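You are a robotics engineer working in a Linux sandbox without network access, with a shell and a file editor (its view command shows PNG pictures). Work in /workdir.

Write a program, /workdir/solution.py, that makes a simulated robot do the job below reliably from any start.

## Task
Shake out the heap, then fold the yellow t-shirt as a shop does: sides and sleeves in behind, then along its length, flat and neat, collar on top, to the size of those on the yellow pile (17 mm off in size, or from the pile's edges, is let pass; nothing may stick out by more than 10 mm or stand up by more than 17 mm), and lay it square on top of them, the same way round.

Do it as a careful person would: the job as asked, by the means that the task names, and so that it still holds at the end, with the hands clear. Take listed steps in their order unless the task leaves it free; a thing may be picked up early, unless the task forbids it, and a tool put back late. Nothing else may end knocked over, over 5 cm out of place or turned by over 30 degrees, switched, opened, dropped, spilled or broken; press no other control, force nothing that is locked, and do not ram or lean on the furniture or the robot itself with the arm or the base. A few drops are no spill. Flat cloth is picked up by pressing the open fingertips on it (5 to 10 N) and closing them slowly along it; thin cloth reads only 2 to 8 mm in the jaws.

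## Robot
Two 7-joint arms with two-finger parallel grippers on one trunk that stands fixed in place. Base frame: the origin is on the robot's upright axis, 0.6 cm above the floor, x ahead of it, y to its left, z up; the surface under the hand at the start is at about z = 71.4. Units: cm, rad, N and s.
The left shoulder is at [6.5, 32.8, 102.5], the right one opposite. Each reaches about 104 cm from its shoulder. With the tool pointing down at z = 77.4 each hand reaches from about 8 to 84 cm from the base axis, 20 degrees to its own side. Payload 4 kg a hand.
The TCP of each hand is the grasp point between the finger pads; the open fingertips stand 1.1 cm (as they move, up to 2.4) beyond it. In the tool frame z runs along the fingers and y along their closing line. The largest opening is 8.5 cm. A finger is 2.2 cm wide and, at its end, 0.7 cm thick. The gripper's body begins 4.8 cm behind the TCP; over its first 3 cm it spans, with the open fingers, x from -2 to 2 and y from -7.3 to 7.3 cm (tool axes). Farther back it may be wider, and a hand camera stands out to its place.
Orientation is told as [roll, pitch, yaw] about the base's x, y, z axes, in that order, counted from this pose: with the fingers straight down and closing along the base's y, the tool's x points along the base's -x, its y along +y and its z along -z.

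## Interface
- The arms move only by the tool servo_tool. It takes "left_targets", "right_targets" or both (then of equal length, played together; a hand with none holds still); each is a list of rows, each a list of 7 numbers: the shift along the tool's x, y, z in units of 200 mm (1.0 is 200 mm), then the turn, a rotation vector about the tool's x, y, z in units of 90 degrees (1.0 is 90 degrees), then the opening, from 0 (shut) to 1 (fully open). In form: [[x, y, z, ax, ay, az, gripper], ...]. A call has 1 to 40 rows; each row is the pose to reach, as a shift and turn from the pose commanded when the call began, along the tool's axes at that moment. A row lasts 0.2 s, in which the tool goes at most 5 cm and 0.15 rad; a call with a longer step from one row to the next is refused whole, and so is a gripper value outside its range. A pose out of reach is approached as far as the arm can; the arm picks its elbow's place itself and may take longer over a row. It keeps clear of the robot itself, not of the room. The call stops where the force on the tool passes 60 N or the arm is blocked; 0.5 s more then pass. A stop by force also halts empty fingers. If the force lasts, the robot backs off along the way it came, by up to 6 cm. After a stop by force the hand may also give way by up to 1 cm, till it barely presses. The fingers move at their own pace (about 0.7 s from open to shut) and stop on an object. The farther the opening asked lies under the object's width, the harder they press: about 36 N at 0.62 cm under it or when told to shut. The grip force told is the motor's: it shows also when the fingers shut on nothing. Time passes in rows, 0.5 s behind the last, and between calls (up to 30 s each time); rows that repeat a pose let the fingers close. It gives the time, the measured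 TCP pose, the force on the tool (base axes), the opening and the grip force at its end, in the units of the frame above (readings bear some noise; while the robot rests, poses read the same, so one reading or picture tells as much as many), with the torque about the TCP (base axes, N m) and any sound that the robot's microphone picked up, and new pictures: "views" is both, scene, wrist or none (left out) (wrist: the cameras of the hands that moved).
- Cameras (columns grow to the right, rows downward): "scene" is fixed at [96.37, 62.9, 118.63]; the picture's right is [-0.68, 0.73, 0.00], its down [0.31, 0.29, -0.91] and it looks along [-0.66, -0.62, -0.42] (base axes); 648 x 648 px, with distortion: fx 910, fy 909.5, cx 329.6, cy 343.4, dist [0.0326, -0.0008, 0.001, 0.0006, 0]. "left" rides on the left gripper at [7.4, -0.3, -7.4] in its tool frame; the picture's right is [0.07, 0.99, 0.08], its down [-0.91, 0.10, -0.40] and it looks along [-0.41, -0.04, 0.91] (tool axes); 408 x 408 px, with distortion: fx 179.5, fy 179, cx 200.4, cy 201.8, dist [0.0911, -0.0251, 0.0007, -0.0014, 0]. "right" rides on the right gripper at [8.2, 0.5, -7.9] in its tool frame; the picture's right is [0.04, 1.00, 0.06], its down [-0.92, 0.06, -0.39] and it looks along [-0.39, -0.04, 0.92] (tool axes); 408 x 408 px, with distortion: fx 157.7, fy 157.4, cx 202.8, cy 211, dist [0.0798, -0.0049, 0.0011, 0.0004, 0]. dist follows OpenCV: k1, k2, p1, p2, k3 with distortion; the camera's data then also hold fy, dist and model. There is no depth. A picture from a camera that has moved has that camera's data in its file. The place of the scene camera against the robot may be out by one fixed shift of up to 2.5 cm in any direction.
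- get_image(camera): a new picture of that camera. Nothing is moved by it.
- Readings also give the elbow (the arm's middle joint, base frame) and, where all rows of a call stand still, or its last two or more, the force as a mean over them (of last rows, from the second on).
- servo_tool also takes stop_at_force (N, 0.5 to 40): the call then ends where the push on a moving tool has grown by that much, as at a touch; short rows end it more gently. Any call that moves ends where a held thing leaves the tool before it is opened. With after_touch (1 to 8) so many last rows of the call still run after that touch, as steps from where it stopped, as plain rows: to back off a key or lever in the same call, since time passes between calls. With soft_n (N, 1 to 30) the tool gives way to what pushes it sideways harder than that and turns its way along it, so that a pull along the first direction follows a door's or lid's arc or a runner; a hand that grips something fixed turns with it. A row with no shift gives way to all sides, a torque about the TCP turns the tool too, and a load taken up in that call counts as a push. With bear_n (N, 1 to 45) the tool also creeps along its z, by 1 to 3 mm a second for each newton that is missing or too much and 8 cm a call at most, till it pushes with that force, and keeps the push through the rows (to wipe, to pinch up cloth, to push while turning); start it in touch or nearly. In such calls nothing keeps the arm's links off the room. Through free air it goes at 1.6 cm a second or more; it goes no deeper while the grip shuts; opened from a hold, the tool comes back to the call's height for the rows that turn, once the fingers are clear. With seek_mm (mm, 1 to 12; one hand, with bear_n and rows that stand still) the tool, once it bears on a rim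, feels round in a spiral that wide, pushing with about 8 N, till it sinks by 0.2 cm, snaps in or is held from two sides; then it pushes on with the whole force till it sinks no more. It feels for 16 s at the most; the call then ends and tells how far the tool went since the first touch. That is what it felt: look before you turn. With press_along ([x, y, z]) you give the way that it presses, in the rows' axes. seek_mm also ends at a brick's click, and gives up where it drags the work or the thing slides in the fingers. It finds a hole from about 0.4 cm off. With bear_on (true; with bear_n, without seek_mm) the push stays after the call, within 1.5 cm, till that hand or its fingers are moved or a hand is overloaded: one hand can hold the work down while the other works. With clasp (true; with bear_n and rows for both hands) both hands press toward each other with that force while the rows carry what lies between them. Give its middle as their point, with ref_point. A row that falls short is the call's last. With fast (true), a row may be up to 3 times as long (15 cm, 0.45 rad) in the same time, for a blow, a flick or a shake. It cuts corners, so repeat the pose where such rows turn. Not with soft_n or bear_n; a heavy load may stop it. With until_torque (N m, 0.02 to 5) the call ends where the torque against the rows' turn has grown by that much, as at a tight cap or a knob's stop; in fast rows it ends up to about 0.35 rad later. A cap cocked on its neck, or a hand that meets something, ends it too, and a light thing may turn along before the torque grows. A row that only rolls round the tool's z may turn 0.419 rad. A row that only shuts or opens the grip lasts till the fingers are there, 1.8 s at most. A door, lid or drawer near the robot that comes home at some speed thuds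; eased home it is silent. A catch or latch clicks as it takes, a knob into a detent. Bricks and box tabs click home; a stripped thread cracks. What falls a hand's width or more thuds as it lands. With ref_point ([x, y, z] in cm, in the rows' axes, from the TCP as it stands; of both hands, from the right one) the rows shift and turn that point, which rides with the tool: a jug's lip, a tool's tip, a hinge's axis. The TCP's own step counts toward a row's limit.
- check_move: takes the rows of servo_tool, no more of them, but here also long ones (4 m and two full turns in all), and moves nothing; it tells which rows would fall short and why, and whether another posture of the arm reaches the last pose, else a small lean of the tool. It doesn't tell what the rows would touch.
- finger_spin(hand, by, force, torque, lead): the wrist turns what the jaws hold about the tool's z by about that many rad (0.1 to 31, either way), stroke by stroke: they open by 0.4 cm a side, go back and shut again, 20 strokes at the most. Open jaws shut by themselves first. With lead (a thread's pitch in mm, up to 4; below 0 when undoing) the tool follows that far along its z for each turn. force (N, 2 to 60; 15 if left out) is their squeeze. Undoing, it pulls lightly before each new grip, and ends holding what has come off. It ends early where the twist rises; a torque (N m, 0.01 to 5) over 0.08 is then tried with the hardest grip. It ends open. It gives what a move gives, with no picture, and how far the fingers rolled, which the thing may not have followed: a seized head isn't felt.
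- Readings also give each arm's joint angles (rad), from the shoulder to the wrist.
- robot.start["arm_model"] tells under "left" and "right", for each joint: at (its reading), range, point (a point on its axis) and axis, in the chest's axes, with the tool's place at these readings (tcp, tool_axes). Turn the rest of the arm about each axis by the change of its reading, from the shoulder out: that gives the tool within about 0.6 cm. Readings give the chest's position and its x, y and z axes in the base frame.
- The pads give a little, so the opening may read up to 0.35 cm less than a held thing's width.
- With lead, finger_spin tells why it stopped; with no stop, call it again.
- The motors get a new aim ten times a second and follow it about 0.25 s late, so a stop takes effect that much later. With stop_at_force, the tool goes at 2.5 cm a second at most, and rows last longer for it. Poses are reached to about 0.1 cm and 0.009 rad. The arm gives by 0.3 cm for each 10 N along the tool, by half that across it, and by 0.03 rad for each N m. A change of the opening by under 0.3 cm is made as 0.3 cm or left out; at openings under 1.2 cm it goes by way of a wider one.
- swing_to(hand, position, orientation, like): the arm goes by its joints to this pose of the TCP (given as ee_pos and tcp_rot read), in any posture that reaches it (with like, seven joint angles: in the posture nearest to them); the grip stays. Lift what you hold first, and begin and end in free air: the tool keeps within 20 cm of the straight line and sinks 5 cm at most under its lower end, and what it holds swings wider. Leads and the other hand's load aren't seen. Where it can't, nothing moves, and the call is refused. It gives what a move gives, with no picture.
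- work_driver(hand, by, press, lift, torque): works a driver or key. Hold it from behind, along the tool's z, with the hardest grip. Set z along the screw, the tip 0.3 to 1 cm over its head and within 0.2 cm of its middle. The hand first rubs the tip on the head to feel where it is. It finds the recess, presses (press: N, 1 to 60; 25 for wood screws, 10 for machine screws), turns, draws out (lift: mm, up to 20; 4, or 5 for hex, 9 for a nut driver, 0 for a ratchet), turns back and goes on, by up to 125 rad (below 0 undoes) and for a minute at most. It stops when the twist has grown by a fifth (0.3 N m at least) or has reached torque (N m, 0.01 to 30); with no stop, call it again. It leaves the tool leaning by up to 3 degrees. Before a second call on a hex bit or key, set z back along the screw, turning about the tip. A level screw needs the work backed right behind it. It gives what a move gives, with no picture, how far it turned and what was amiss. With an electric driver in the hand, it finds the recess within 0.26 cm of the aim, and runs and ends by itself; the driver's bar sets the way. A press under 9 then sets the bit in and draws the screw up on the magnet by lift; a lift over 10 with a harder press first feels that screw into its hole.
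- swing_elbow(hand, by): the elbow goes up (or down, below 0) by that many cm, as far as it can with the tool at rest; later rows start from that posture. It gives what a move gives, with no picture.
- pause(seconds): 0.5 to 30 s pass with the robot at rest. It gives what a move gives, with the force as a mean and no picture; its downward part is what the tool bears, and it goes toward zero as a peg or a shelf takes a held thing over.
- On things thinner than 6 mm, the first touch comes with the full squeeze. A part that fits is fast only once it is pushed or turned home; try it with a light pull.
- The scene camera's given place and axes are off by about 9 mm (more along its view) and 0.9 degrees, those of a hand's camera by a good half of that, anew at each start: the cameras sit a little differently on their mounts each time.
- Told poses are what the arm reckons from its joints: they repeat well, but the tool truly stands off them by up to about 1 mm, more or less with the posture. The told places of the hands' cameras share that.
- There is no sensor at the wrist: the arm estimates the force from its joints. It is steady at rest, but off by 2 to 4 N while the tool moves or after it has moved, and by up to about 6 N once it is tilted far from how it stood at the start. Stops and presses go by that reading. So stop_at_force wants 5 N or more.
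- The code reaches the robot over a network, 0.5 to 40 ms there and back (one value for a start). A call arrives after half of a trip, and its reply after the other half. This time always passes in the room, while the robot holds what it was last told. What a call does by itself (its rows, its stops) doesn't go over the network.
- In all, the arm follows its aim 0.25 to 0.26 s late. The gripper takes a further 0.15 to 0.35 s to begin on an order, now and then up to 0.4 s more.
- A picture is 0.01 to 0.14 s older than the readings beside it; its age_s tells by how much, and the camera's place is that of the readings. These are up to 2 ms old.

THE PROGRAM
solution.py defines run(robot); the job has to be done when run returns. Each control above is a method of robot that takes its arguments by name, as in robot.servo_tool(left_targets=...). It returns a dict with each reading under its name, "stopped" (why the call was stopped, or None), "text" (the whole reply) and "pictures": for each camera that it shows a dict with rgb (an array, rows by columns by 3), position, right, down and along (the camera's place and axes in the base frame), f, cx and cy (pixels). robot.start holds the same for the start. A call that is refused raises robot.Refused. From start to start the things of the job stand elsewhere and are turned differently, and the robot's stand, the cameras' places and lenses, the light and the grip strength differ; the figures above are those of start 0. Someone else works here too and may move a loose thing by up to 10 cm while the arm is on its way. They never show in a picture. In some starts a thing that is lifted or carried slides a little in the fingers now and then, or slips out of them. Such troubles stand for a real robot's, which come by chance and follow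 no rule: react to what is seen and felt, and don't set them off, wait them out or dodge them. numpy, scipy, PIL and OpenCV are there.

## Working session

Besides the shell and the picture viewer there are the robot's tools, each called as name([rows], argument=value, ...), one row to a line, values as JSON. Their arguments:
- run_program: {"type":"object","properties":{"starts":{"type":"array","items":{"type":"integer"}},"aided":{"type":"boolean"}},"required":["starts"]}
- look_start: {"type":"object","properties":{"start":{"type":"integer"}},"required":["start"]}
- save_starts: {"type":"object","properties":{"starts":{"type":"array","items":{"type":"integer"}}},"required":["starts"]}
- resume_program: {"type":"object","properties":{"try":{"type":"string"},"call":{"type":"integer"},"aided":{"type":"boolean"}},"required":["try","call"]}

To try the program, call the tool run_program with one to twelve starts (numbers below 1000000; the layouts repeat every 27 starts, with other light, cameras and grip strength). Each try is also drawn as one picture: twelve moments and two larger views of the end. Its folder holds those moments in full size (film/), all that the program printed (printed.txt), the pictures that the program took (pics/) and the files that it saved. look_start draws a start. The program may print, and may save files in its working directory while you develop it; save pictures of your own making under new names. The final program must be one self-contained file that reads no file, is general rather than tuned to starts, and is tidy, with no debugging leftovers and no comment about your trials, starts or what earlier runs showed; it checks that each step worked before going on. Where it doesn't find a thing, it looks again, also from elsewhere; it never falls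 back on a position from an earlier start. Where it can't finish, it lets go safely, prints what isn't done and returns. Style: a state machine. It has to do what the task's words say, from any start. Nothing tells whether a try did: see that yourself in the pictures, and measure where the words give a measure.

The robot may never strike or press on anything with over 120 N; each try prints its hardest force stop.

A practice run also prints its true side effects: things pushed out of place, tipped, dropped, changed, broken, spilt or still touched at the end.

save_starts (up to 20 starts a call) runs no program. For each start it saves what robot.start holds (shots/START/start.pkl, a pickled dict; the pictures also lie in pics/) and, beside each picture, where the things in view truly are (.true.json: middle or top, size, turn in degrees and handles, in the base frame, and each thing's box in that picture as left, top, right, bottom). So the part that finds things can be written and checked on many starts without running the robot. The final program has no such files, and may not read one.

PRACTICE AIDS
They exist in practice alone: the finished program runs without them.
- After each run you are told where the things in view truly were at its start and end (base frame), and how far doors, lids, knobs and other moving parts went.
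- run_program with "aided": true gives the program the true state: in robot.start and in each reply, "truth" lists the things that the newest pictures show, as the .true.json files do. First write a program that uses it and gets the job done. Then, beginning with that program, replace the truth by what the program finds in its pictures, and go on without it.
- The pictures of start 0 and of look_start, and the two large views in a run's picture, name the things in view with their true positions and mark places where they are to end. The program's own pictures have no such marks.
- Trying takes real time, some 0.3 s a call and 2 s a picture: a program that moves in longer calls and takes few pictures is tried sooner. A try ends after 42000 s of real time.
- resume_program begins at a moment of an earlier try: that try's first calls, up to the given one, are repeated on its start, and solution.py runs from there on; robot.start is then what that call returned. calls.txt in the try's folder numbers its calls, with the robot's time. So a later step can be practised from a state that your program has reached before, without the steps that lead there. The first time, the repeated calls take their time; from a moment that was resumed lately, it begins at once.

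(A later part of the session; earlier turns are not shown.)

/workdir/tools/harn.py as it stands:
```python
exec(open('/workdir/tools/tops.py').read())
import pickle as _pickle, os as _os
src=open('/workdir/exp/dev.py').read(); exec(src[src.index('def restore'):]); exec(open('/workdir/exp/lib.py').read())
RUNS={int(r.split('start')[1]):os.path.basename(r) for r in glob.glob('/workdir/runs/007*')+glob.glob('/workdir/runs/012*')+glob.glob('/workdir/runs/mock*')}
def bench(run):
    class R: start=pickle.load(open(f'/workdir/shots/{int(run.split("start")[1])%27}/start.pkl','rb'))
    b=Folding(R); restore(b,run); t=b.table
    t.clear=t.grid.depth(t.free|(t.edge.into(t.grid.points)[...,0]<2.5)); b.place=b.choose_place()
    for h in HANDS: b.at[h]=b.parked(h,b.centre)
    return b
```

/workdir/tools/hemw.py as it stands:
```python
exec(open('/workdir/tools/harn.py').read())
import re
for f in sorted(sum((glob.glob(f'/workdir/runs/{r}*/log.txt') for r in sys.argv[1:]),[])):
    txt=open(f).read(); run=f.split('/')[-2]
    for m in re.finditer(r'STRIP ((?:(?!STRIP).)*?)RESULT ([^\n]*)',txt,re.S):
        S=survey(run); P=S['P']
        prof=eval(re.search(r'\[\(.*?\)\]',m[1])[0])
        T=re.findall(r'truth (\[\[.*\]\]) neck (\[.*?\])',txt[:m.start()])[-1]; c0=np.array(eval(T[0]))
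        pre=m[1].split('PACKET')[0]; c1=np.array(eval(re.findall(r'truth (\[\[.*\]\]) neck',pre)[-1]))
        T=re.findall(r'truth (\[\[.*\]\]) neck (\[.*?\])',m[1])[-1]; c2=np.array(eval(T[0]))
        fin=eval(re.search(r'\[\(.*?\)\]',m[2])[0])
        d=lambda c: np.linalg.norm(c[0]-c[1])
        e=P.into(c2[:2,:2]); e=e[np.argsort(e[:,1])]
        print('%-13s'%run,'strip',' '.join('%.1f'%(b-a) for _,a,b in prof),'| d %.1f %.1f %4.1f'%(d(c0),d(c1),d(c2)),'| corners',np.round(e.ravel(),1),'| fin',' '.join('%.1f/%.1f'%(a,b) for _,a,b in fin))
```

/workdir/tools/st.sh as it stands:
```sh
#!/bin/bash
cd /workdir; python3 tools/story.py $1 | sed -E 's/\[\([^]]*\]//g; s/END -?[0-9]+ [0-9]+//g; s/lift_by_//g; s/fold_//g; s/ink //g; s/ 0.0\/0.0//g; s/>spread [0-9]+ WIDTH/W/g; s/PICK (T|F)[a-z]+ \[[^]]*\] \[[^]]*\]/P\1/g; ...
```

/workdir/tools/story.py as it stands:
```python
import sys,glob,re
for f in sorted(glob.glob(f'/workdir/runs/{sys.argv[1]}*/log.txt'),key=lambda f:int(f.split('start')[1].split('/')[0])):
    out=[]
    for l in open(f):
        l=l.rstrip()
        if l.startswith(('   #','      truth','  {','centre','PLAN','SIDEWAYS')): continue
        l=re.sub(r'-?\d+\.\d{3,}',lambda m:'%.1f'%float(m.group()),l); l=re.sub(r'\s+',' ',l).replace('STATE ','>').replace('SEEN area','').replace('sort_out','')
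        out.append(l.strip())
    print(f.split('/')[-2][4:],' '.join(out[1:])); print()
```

run_program(starts=[135,137,138,141,142,144,148,150,154,155,157,160], aided=true)

```text
start 135: the program ran to its end; ended at 347 s after 205 calls; force stops 0; side effects: none; picture: runs/026_start135/film.png
truly, at the start (base frame, cm): yellow t-shirt middle [66.7, 17.1, 74.7], its own corners (two of the hem, then the upper outer ends) [[68.9, 20.1, 71.5], [69.6, 15.3, 71.6], [66.9, 10.8, 71.5], [59.6, 23.9, 71.5]], the middle of its top edge [66.5, 12.3, 74.8], 19% lying open; folded yellow t-shirt middle [71.9, -29.6, 74.5], turned -91.0 degrees; folded yellow t-shirt middle [72.0, -29.0, 72.4], turned -94.0 degrees; welcome tray middle [67.3, 55.0, 72.6], turned -96.0 degrees
truly, at the end (base frame, cm): yellow t-shirt middle [63.1, 3.2, 74.9], its own corners (two of the hem, then the upper outer ends) [[60.5, 3.5, 71.5], [67.7, -6.8, 72.8], [69.2, 6.0, 77.5], [67.9, 4.5, 71.6]], the middle of its top edge [70.9, 3.3, 74.2], 18% lying open; welcome tray middle [67.3, 55.0, 72.6], turned -96.0 degrees

start 137: the program ran to its end; ended at 345 s after 187 calls; force stops 0; side effects: none; picture: runs/026_start137/film.png
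truly, at the start (base frame, cm): yellow t-shirt middle [54.2, 41.7, 75.6], its own corners (two of the hem, then the upper outer ends) [[51.4, 39.6, 72.9], [51.6, 42.4, 73.3], [50.5, 52.4, 73.8], [62.4, 38.9, 72.9]], the middle of its top edge [54.8, 44.7, 78.8], 19% lying open; brandy flask middle [64.6, 72.1, 77.7], turned -67.0 degrees; welcome tray middle [43.5, 76.7, 74.0], turned -74.0 degrees; brandy flask middle [63.1, 80.5, 77.7], turned -78.0 degrees; brandy flask middle [69.5, 78.1, 77.7], turned -68.0 degrees
truly, at the end (base frame, cm): yellow t-shirt middle [56.5, 37.3, 73.4], its own corners (two of the hem, then the upper outer ends) [[52.4, 41.1, 73.0], [61.6, 63.5, 73.7], [33.7, 44.0, 73.9], [72.3, 16.1, 74.0]], the middle of its top edge [47.0, 22.2, 73.0], 73% lying open; welcome tray middle [43.5, 76.7, 74.0], turned -74.0 degrees

start 138: the program ran to its end; ended at 429 s after 247 calls; force stops 0; side effects: none; picture: runs/026_start138/film.png
truly, at the start (base frame, cm): yellow t-shirt middle [62.3, 23.3, 75.6], its own corners (two of the hem, then the upper outer ends) [[64.6, 28.0, 72.8], [65.9, 23.0, 72.9], [63.0, 16.7, 72.7], [55.6, 27.5, 72.7]], the middle of its top edge [62.1, 17.9, 75.4], 19% lying open; welcome tray middle [59.3, 63.2, 73.8], turned -89.0 degrees; brandy flask middle [78.7, 53.4, 77.5], turned -83.0 degrees; brandy flask middle [78.5, 65.1, 77.5], turned -89.0 degrees; folded yellow t-shirt middle [61.0, -15.4, 75.8], turned -59.0 degrees; folded yellow t-shirt middle [60.6, -15.5, 73.6], turned -62.0 degrees; brandy flask middle [85.2, 65.2, 77.5], turned -89.0 degrees; brandy flask middle [89.3, 57.9, 77.5], turned -62.0 degrees
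truly, at the end (base frame, cm): yellow t-shirt middle [60.4, 19.7, 73.4], its own corners (two of the hem, then the upper outer ends) [[82.9, 12.9, 73.0], [81.2, 28.2, 72.8], [44.3, 28.4, 73.0], [48.6, 14.8, 75.3]], the middle of its top edge [42.0, 15.7, 74.1], 72% lying open; welcome tray middle [59.3, 63.2, 73.8], turned -89.0 degrees; folded yellow t-shirt middle [61.0, -15.4, 75.8], turned -59.0 degrees; folded yellow t-shirt middle [60.6, -15.5, 73.6], turned -62.0 degrees

start 141: the program ran to its end; ended at 343 s after 206 calls; force stops 0; side effects: none; picture: runs/026_start141/film.png
truly, at the start (base frame, cm): yellow t-shirt middle [63.0, 19.2, 74.7], its own corners (two of the hem, then the upper outer ends) [[66.0, 21.6, 71.6], [66.9, 18.7, 73.3], [57.5, 14.7, 71.6], [74.7, 14.3, 71.6]], the middle of its top edge [62.3, 11.1, 72.0], 22% lying open; folded yellow t-shirt middle [68.2, -18.0, 74.6], turned -95.0 degrees; folded yellow t-shirt middle [68.0, -18.1, 72.4], turned -98.0 degrees; welcome tray middle [51.9, 66.8, 72.6], turned -80.0 degrees; brandy flask middle [72.9, 63.3, 76.3], turned -85.0 degrees; embroidered towel middle [87.7, 43.2, 74.0], its own corners [[82.0, 45.0, 71.5], [88.7, 33.1, 71.5], [96.7, 38.1, 71.5], [77.0, 54.8, 71.7]], 20% lying open
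truly, at the end (base frame, cm): yellow t-shirt middle [67.3, -18.1, 76.8], its own corners (two of the hem, then the upper outer ends) [[77.3, -16.3, 77.5], [79.1, -26.3, 77.4], [71.4, -21.7, 76.7], [71.6, -23.9, 76.8]], the middle of its top edge [77.3, -19.4, 77.0], 27% lying open; welcome tray middle [51.9, 66.8, 72.6], turned -80.0 degrees

start 142: the program ran to its end; ended at 375 s after 204 calls; force stops 0; side effects: none; picture: runs/026_start142/film.png
truly, at the start (base frame, cm): yellow t-shirt middle [66.0, 29.2, 75.5], its own corners (two of the hem, then the upper outer ends) [[66.7, 36.2, 72.5], [69.7, 31.3, 72.5], [62.6, 24.7, 72.9], [63.0, 33.2, 72.5]], the middle of its top edge [63.5, 18.0, 73.0], 21% lying open; welcome tray middle [50.3, 66.9, 73.6], turned -81.0 degrees
truly, at the end (base frame, cm): yellow t-shirt middle [61.4, 18.7, 73.4], its own corners (two of the hem, then the upper outer ends) [[82.4, 22.7, 73.2], [82.5, 16.4, 72.6], [48.7, 9.7, 74.4], [56.7, 16.2, 75.7]], the middle of its top edge [45.3, 15.2, 76.4], 69% lying open; welcome tray middle [50.3, 66.9, 73.6], turned -81.0 degrees; folded yellow t-shirt middle [65.1, -18.8, 75.5], turned -83.0 degrees

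start 144: the program ran to its end; ended at 465 s after 269 calls; force stops 0; side effects: none; picture: runs/026_start144/film.png
truly, at the start (base frame, cm): yellow t-shirt middle [64.7, 12.3, 74.5], its own corners (two of the hem, then the upper outer ends) [[62.3, 5.9, 71.8], [65.1, 10.6, 73.3], [71.8, 3.2, 71.8], [58.0, 23.7, 71.8]], the middle of its top edge [72.5, 13.0, 72.0], 24% lying open; folded yellow t-shirt middle [57.9, -26.3, 74.8], turned -104.0 degrees; folded yellow t-shirt middle [57.7, -26.4, 72.7], turned -106.0 degrees; welcome tray middle [58.8, 53.5, 72.9], turned -98.0 degrees; brandy flask middle [81.0, 49.5, 76.6], turned -117.0 degrees; brandy flask middle [79.6, 57.6, 76.6], turned -89.0 degrees
truly, at the end (base frame, cm): yellow t-shirt middle [57.1, -26.3, 77.2], its own corners (two of the hem, then the upper outer ends) [[66.3, -25.9, 76.3], [64.1, -33.3, 76.8], [62.8, -27.8, 78.4], [60.0, -31.9, 77.2]], the middle of its top edge [68.0, -28.9, 76.0], 27% lying open; welcome tray middle [58.8, 53.5, 72.9], turned -98.0 degrees; folded yellow t-shirt middle [57.9, -26.3, 74.8], turned -104.0 degrees; folded yellow t-shirt middle [57.7, -26.4, 72.7], turned -106.0 degrees

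start 148: the program ran to its end; ended at 469 s after 252 calls; force stops 0; side effects: none; picture: runs/026_start148/film.png
truly, at the start (base frame, cm): yellow t-shirt middle [63.0, 27.7, 75.0], its own corners (two of the hem, then the upper outer ends) [[60.6, 26.3, 72.2], [57.8, 31.5, 72.3], [58.5, 35.8, 73.2], [67.6, 28.5, 72.2]], the middle of its top edge [66.2, 29.0, 79.7], 20% lying open; welcome tray middle [53.9, 72.3, 73.3], turned -89.0 degrees; folded yellow t-shirt middle [66.5, -6.1, 75.2], turned -59.0 degrees; folded yellow t-shirt middle [66.1, -6.1, 73.1], turned -62.0 degrees
truly, at the end (base frame, cm): yellow t-shirt middle [65.7, -6.2, 77.7], its own corners (two of the hem, then the upper outer ends) [[70.9, 1.1, 78.4], [74.2, -5.7, 77.3], [68.9, -0.5, 79.0], [69.4, 0.4, 78.4]], the middle of its top edge [74.9, 0.4, 77.7], 26% lying open; welcome tray middle [53.9, 72.3, 73.3], turned -89.0 degrees

start 150: the program ran to its end; ended at 363 s after 189 calls; force stops 0; side effects: none; picture: runs/026_start150/film.png
truly, at the start (base frame, cm): yellow t-shirt middle [52.3, 41.7, 74.7], its own corners (two of the hem, then the upper outer ends) [[47.3, 37.4, 72.5], [44.2, 43.7, 72.6], [47.9, 53.2, 73.1], [51.3, 40.2, 72.5]], the middle of its top edge [56.6, 47.1, 75.0], 24% lying open; folded yellow t-shirt middle [70.8, 5.8, 75.5], turned -94.0 degrees; folded yellow t-shirt middle [70.5, 6.3, 73.4], turned -97.0 degrees
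truly, at the end (base frame, cm): yellow t-shirt middle [56.7, 38.3, 75.2], its own corners (two of the hem, then the upper outer ends) [[57.5, 38.1, 83.8], [46.8, 46.1, 73.2], [71.8, 33.1, 72.5], [55.2, 38.2, 72.9]], the middle of its top edge [52.9, 32.4, 73.0], 27% lying open; welcome tray middle [42.7, 74.5, 73.6], turned -77.0 degrees

start 154: the program ran to its end; ended at 390 s after 227 calls; force stops 0; side effects: none; picture: runs/026_start154/film.png
truly, at the start (base frame, cm): yellow t-shirt middle [68.6, 20.6, 74.6], its own corners (two of the hem, then the upper outer ends) [[65.1, 23.0, 72.3], [68.5, 28.4, 72.4], [76.6, 27.6, 73.3], [70.9, 18.7, 72.3]], the middle of its top edge [71.0, 19.8, 77.6], 22% lying open; welcome tray middle [67.7, 54.8, 73.4], turned -98.0 degrees; brandy flask middle [87.2, 50.4, 77.1], turned -143.0 degrees; brandy flask middle [88.1, 56.9, 77.1], turned -104.0 degrees; folded yellow t-shirt middle [62.7, -18.7, 75.3], turned -99.0 degrees; folded yellow t-shirt middle [62.6, -18.5, 73.2], turned -101.0 degrees; brandy flask middle [89.6, 64.0, 77.1], turned -136.0 degrees
truly, at the end (base frame, cm): yellow t-shirt middle [61.7, -18.5, 77.8], its own corners (two of the hem, then the upper outer ends) [[70.3, -18.3, 76.5], [70.2, -24.6, 77.2], [67.0, -16.6, 79.3], [68.5, -17.4, 78.4]], the middle of its top edge [73.3, -20.0, 76.5], 27% lying open; welcome tray middle [67.7, 54.8, 73.4], turned -98.0 degrees; folded yellow t-shirt middle [62.7, -18.7, 75.3], turned -99.0 degrees

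start 155: the program ran to its end; ended at 368 s after 213 calls; force stops 0; side effects: none; picture: runs/026_start155/film.png
truly, at the start (base frame, cm): yellow t-shirt middle [56.5, 42.8, 74.6], its own corners (two of the hem, then the upper outer ends) [[46.8, 41.7, 72.3], [48.9, 47.0, 72.9], [53.9, 48.9, 72.2], [61.7, 33.8, 72.2]], the middle of its top edge [59.0, 46.3, 72.9], 24% lying open; welcome tray middle [42.8, 77.1, 73.3], turned -76.0 degrees; folded yellow t-shirt middle [70.1, 4.8, 75.3], turned -98.0 degrees; brandy flask middle [67.3, 75.9, 77.0], turned -130.0 degrees; folded yellow t-shirt middle [69.7, 5.5, 73.1], turned -101.0 degrees
truly, at the end (base frame, cm): yellow t-shirt middle [69.0, 5.0, 77.7], its own corners (two of the hem, then the upper outer ends) [[78.1, 5.6, 78.5], [77.2, -4.1, 77.2], [73.4, 9.3, 78.8], [74.8, 4.3, 77.4]], the middle of its top edge [79.8, 3.3, 77.1], 27% lying open; welcome tray middle [42.8, 77.1, 73.3], turned -76.0 degrees

start 157: the program ran to its end; ended at 381 s after 216 calls; force stops 0; side effects: none; picture: runs/026_start157/film.png
truly, at the start (base frame, cm): yellow t-shirt middle [54.9, 18.4, 74.2], its own corners (two of the hem, then the upper outer ends) [[69.0, 19.1, 71.6], [56.6, 18.3, 71.6], [51.1, 17.8, 71.5], [55.9, 12.0, 71.5]], the middle of its top edge [48.0, 12.6, 71.8], 25% lying open; welcome tray middle [54.3, 59.1, 72.6], turned -90.0 degrees; brandy flask middle [77.5, 54.0, 76.3], turned -70.0 degrees; brandy flask middle [76.6, 62.6, 76.3], turned -107.0 degrees; folded yellow t-shirt middle [57.9, -18.8, 74.6], turned -84.0 degrees; folded yellow t-shirt middle [57.9, -18.1, 72.4], turned -86.0 degrees; brandy flask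 middle [72.9, 74.0, 76.3], turned -138.0 degrees; brandy flask middle [83.5, 62.5, 76.3], turned -89.0 degrees; brandy flask middle [86.0, 56.7, 76.3], turned -85.0 degrees
truly, at the end (base frame, cm): yellow t-shirt middle [56.9, -18.9, 77.0], its own corners (two of the hem, then the upper outer ends) [[65.3, -15.2, 76.6], [66.6, -23.1, 77.2], [60.4, -15.2, 77.7], [60.2, -23.0, 77.3]], the middle of its top edge [67.8, -18.5, 76.1], 28% lying open; welcome tray middle [54.3, 59.1, 72.6], turned -90.0 degrees; folded yellow t-shirt middle [57.9, -18.8, 74.6], turned -84.0 degrees; folded yellow t-shirt middle [57.9, -18.1, 72.4], turned -86.0 degrees

start 160: the program ran to its end; ended at 352 s after 192 calls; force stops 0; side effects: none; picture: runs/026_start160/film.png
truly, at the start (base frame, cm): yellow t-shirt middle [67.1, 14.6, 74.7], its own corners (two of the hem, then the upper outer ends) [[68.4, 16.9, 71.7], [67.9, 11.1, 71.7], [63.4, 2.9, 71.8], [62.6, 20.2, 71.7]], the middle of its top edge [64.3, 15.3, 77.0], 19% lying open; folded yellow t-shirt middle [63.1, -31.3, 74.7], turned -109.0 degrees; folded yellow t-shirt middle [63.0, -31.4, 72.6], turned -111.0 degrees
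truly, at the end (base frame, cm): yellow t-shirt middle [71.4, 8.5, 72.4], its own corners (two of the hem, then the upper outer ends) [[73.6, -18.4, 72.3], [64.2, 2.4, 71.7], [87.5, 25.6, 72.1], [52.1, 3.9, 73.4]], the middle of its top edge [66.9, 24.5, 72.2], 60% lying open; folded yellow t-shirt middle [63.1, -31.3, 74.7], turned -109.0 degrees; welcome tray middle [69.2, 51.9, 72.8], turned -98.0 degrees; folded yellow t-shirt middle [63.0, -31.4, 72.6], turned -111.0 degrees
```

```bash
cd /workdir; ./tools/st.sh 026; python3 tools/hemw.py 026; python3 tools/finals.py 026
```

```text
start135 > 51 266 hem 0.00 >pick_up 55 >shake_out 60 W 45.1 > 95 1027 hem 1.00 flat 0.54 wings 24.1 up True r12.2 >hem 99 > 112 1493 hem 1.00 flat 1.00 wings 24.7 up False r0.0 >first_side 116 SIDE 1.0 >second_side 132 STRIP 44.9 17.3 0.6 >length 148 >stack 160 PACKET 21.9 17.7 0.3 >check 181 RESULT [-0.07 -0.56] -4.0 23.1 18.6 1.5 0.6 HEIGHT 6.7 7.4 62.8 [-2.76 0.27] >take_back 190 take_back: the shirt didn't lie neatly on the pile >recover 195 > 200 270 hem 0.00 72.5/3.8 >finish 204 DONE False
start137 > 51 260 hem 0.00 >pick_up 55 >shake_out 60 W 46.4 > 96 824 hem 0.64 PT >hem 100 MISSED ['left'] > 119 1208 hem 0.70 >hem 123 > 136 1317 hem 0.99 flat 0.84 wings 17.9 up False r0.4 >pick_up 140 >shake_out 145 W 50.6 > 182 1095 hem 0.00 57.0/8.8 PF >finish 186 DONE False
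start138 > 51 289 hem 0.00 >pick_up 55 >shake_out 60 W 40.2 > 97 851 hem 0.72 32.4/4.4 PF >pick_up 101 >shake_out 106 W 45.9 > 141 833 hem 0.79 PT >hem 145 > 158 1399 hem 1.00 flat 0.86 wings 21.5 up False r0.2 >first_side 162 SIDE 1.0 first_side: the first side doesn't lie neatly >recover 178 > 179 1076 hem 0.00 >pick_up 183 >shake_out 188 W 48.6 > 225 913 hem 0.72 10.6/0.8 PT >hem 229 > 242 1098 hem 0.89 47.0/4.0 >finish 246 DONE False
start141 > 51 315 hem 0.00 22.1/6.8 >pick_up 55 >shake_out 60 W 42.2 > 97 870 hem 0.93 flat 0.28 wings 16.6 up True r17.5 >hem 101 > 114 1383 hem 0.98 flat 0.91 wings 20.1 up False r0.5 >first_side 118 SIDE 0.9 >second_side 134 STRIP 43.7 16.5 1.1 >length 151 MISSED ['right'] MISSED ['right'] >stack 175 PACKET 23.6 17.4 0.6 >check 196 RESULT [ 0.38 -0.28] -1.4 23.2 18.5 1.1 0.8 HEIGHT 6.9 7.4 58.6 [-3.8 0.7] >finish 205 DONE False
start142 > 51 307 hem 0.00 >pick_up 55 >shake_out 60 MISSED ['left'] W 48.9 > 103 810 hem 0.72 35.6/8.1 PT >hem 107 > 120 976 hem 0.83 >pick_up_by_seam 124 >shake_out 129 W 44.5 > 166 859 hem 0.75 4.9/0.2 PT >hem 170 >change_corners 182 >hem 186 > 199 1052 hem 0.96 >finish 203 DONE False
start144 > 51 343 hem 0.00 >pick_up 55 >shake_out 60 W 43.6 > 98 761 hem 0.57 PF >pick_up 102 >shake_out 107 W 51.2 > 143 909 hem 0.00 PF >tips 148 MISSED ['left'] W 49.3 > 171 1088 hem 1.00 flat 0.66 wings 23.7 up True r10.4 >hem 175 > 188 1484 hem 1.00 flat 0.98 wings 20.8 up False r-0.1 >first_side 192 SIDE 1.0 >second_side 208 STRIP 43.1 16.7 0.6 >length 226 >stack 238 PACKET 21.8 17.2 0.4 >check 259 RESULT [-0.02 0.02] -1.5 23.2 18.1 0.3 0.5 HEIGHT 7.4 8.1 64.7 [-2.87 0.84] >finish 268 DONE True
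start148 > 51 285 hem 0.00 >pick_up 55 >shake_out 60 W 41.8 > 96 889 hem 0.00 PF >tips 100 W 43.2 > 117 997 hem 0.62 45.9/3.5 PF >tips 121 W 46.7 > 138 1046 hem 0.91 flat 0.67 wings 16.6 up True r11.6 >hem 142 > 155 1290 hem 0.94 50.9/7.0 flat 0.84 wings 20.8 up True r2.8 >hem 159 > 172 1396 hem 1.00 flat 0.99 wings 18.9 up False r0.5 >first_side 176 SIDE 1.0 >second_side 192 STRIP 44.4 16.6 0.3 >length 209 >stack 221 PACKET 22.0 16.7 0.6 >check 242 RESULT [ 0.2 -0.3] -3.4 23.2 17.6 0.8 0.5 HEIGHT 7.2 7.9 57.5 [-2.68 1.16] >finish 251 DONE True
start150 > 51 352 hem 0.00 >pick_up 55 >shake_out 60 W 41.5 > 96 862 hem 0.00 PF >tips 100 W 44.2 > 117 1043 hem 0.00 PT >hem 121 MISSED ['right'] MISSED ['right'] > 146 POSTURE left [2.56, -0.4, 2.2, 0.9, 0.3, 1.9, -0.4] 1303 hem 0.81 >hem 151 > 164 1300 hem 1.00 flat 0.94 wings 17.2 up False r0.7 >pick_up 168 >shake_out 173 shake_out: the shirt can't be reached >recover 179 > 184 409 hem 0.00 >finish 188 DONE False
start154 > 51 328 hem 0.00 >pick_up 55 >shake_out 60 W 50.5 > 98 928 hem 0.79 PT >hem 102 > 115 1395 hem 1.00 49.0/5.5 flat 0.90 wings 20.7 up True r1.2 >hem 119 >change_corners 131 >hem 135 > 148 1402 hem 1.00 flat 1.00 wings 20.5 up False r0.3 >first_side 152 SIDE 1.0 >second_side 168 STRIP 43.4 16.6 0.6 >length 184 >stack 196 PACKET 22.1 16.9 0.3 >check 217 RESULT [-0.04 -0.19] -1.7 23.4 17.5 0.4 0.4 HEIGHT 7.3 8.4 51.4 [-3.23 1.02] >finish 226 DONE True
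start155 > 51 351 hem 0.00 >pick_up 55 >shake_out 60 W 46.1 > 97 781 hem 0.00 PF >tips 101 W 49.2 > 117 1107 hem 1.00 flat 0.67 wings 22.9 up True r10.4 >hem 121 > 134 1483 hem 1.00 flat 0.96 wings 21.1 up False r-0.1 >first_side 138 SIDE 1.0 >second_side 154 STRIP 43.9 16.6 0.7 >length 170 >stack 182 PACKET 21.3 17.1 0.3 >check 203 RESULT [-0.54 -0.17] -1.3 22.7 18.0 0.5 0.5 HEIGHT 7.0 8.1 62.0 [-3.28 0.91] >finish 212 DONE True
start157 > 51 358 hem 0.00 29.8/5.2 >pick_up 55 >shake_out 60 W 50.8 > 98 1032 hem 0.00 PF >tips 102 W 50.4 > 119 1035 hem 1.00 flat 0.54 wings 24.7 up True r11.1 >hem 123 > 136 1472 hem 1.00 flat 0.98 wings 24.5 up False r0.1 >first_side 140 SIDE 1.0 >second_side 156 STRIP 44.1 17.0 0.8 >length 172 >stack 185 PACKET 21.6 17.7 0.3 >check 206 RESULT [-0.23 -0.35] -1.4 22.9 18.5 0.8 0.6 HEIGHT 7.4 8.1 60.6 [-3.32 0.77] >finish 215 DONE True
start160 > 51 284 hem 0.00 >pick_up 55 >shake_out 60 W 47.3 > 96 770 hem 0.57 PF >pick_up 100 >shake_out 105 W 48.6 > 142 795 hem 0.74 PF >pick_up 146 >shake_out 151 W 49.8 > 187 912 hem 0.00 46.9/6.7 PF >finish 191 DONE False
026_start135  strip 16.0 16.9 17.4 18.0 18.5 | d 5.1 4.8 10.3 | corners [ 7.8 -6.8  8.7  3.4] | fin -8.7/8.5 -9.6/8.6 -10.2/8.8 -10.7/8.9 -10.9/8.7
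026_start141  strip 15.4 16.1 16.8 17.5 18.0 | d 1.8 2.9 10.2 | corners [11.6 -7.4  8.9  2.4] | fin -8.5/8.4 -9.2/8.8 -9.8/9.1 -10.4/9.4 -9.2/9.4
026_start144  strip 15.0 15.9 16.8 17.4 17.8 | d 2.5 2.0  7.7 | corners [ 7.7 -5.3  8.1  2.4] | fin -8.4/8.8 -8.8/8.9 -9.2/9.2 -9.6/9.3 -9.6/9.2
026_start148  strip 15.2 16.6 16.9 17.0 16.8 | d 3.9 2.2  7.6 | corners [ 6.9 -3.7  7.5  3.9] | fin -8.1/8.5 -8.9/8.6 -9.4/8.6 -9.7/8.4 -9.6/8.6
026_start154  strip 15.1 16.0 16.8 17.3 17.6 | d 1.7 3.5  6.3 | corners [ 8.4 -4.6  7.5  1.7] | fin -8.4/8.6 -9.0/8.6 -9.1/8.7 -9.3/8.6 -9.6/8.7
026_start155  strip 15.3 16.2 16.6 17.3 17.8 | d 3.1 4.4  9.8 | corners [ 8.4 -7.7  7.9  2. ] | fin -8.5/8.4 -9.0/8.8 -9.6/9.0 -9.8/9.1 -9.7/9.1
026_start157  strip 14.9 16.1 16.9 18.2 18.4 | d 2.4 5.8  8.0 | corners [ 8.1 -5.3  7.7  2.7] | fin -8.7/8.6 -9.5/8.8 -9.8/8.9 -10.1/9.3 -10.1/9.1
```

View /workdir/view/a.png

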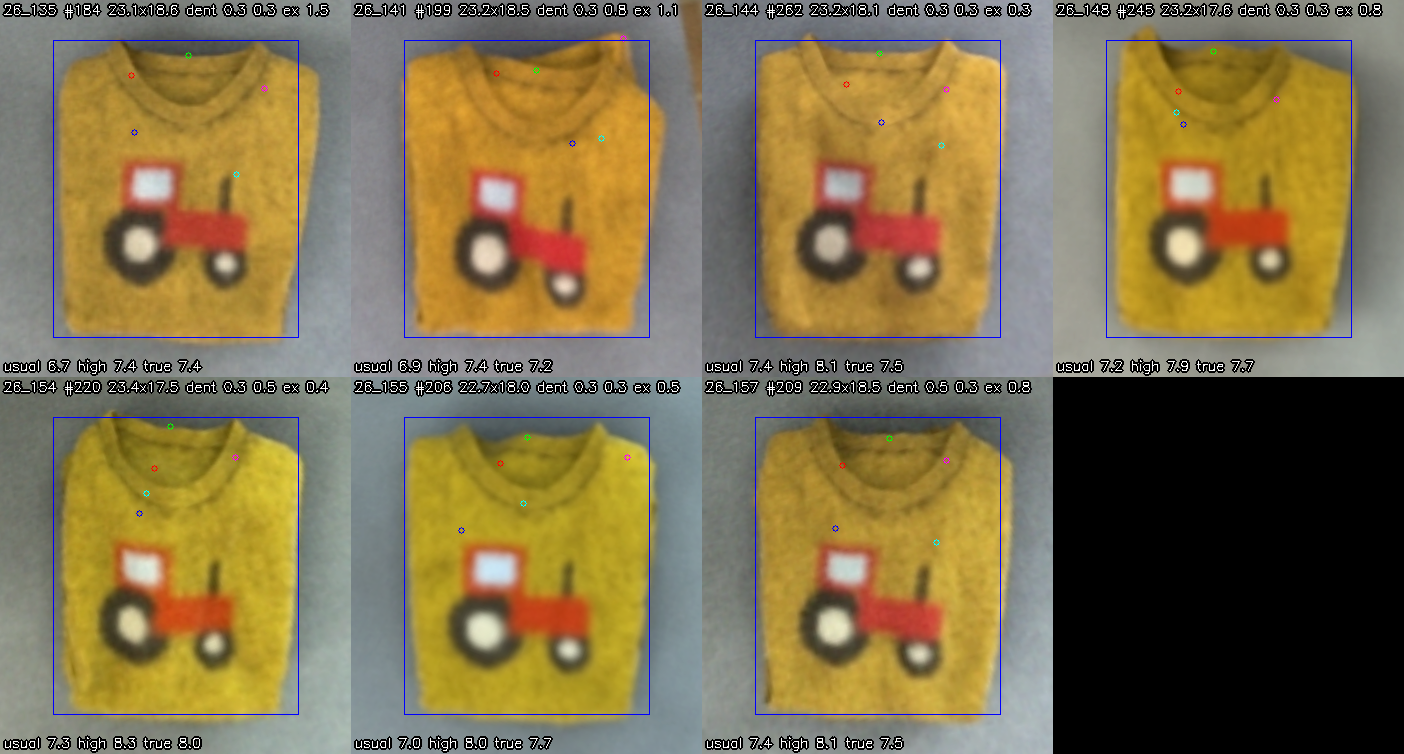

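```bash
cd /workdir && grep SIDE runs/026*/log.txt | grep -v SIDEWAYS| cut -c1-220; python3 tools/both.py 026 137:95-140w 138:140-246w 142:100-203w 150:115-188w
```

```text
runs/026_start135/log.txt:SIDE 0.9902912621359223 [(2, -16.0, 7.5), (10, -15.8, 7.9), (20, -15.8, 8.1), (30, -24.2, 8.8), (38, -18.0, 9.1)]
runs/026_start138/log.txt:SIDE 0.970873786407767 [(2, -16.0, 7.5), (10, -15.7, 7.7), (20, -15.7, 7.7), (30, -23.4, 7.3), (38, -18.9, 6.9)]
runs/026_start141/log.txt:SIDE 0.9320388349514563 [(2, -16.1, 8.5), (10, -15.7, 8.5), (20, -15.8, 8.4), (30, -24.1, 7.8), (38, -19.0, 7.4)]
runs/026_start144/log.txt:SIDE 1.0 [(2, -15.8, 8.0), (10, -15.8, 8.5), (20, -15.8, 9.0), (30, -23.5, 9.4), (38, -18.8, 9.6)]
runs/026_start148/log.txt:SIDE 0.9514563106796117 [(2, -15.7, 8.3), (10, -15.8, 8.8), (20, -15.9, 8.9), (30, -18.2, 8.8), (38, -16.5, 8.4)]
runs/026_start154/log.txt:SIDE 1.0 [(2, -16.1, 7.4), (10, -15.6, 8.1), (20, -16.0, 8.7), (30, -18.7, 9.1), (38, -20.2, 9.3)]
runs/026_start155/log.txt:SIDE 1.0 [(2, -15.7, 8.7), (10, -15.8, 8.8), (20, -15.8, 8.8), (30, -19.3, 8.7), (38, -18.8, 8.9)]
runs/026_start157/log.txt:SIDE 1.0 [(2, -15.8, 7.7), (10, -15.7, 8.0), (20, -16.1, 8.3), (30, -24.1, 8.5), (38, -19.2, 8.3)]
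```

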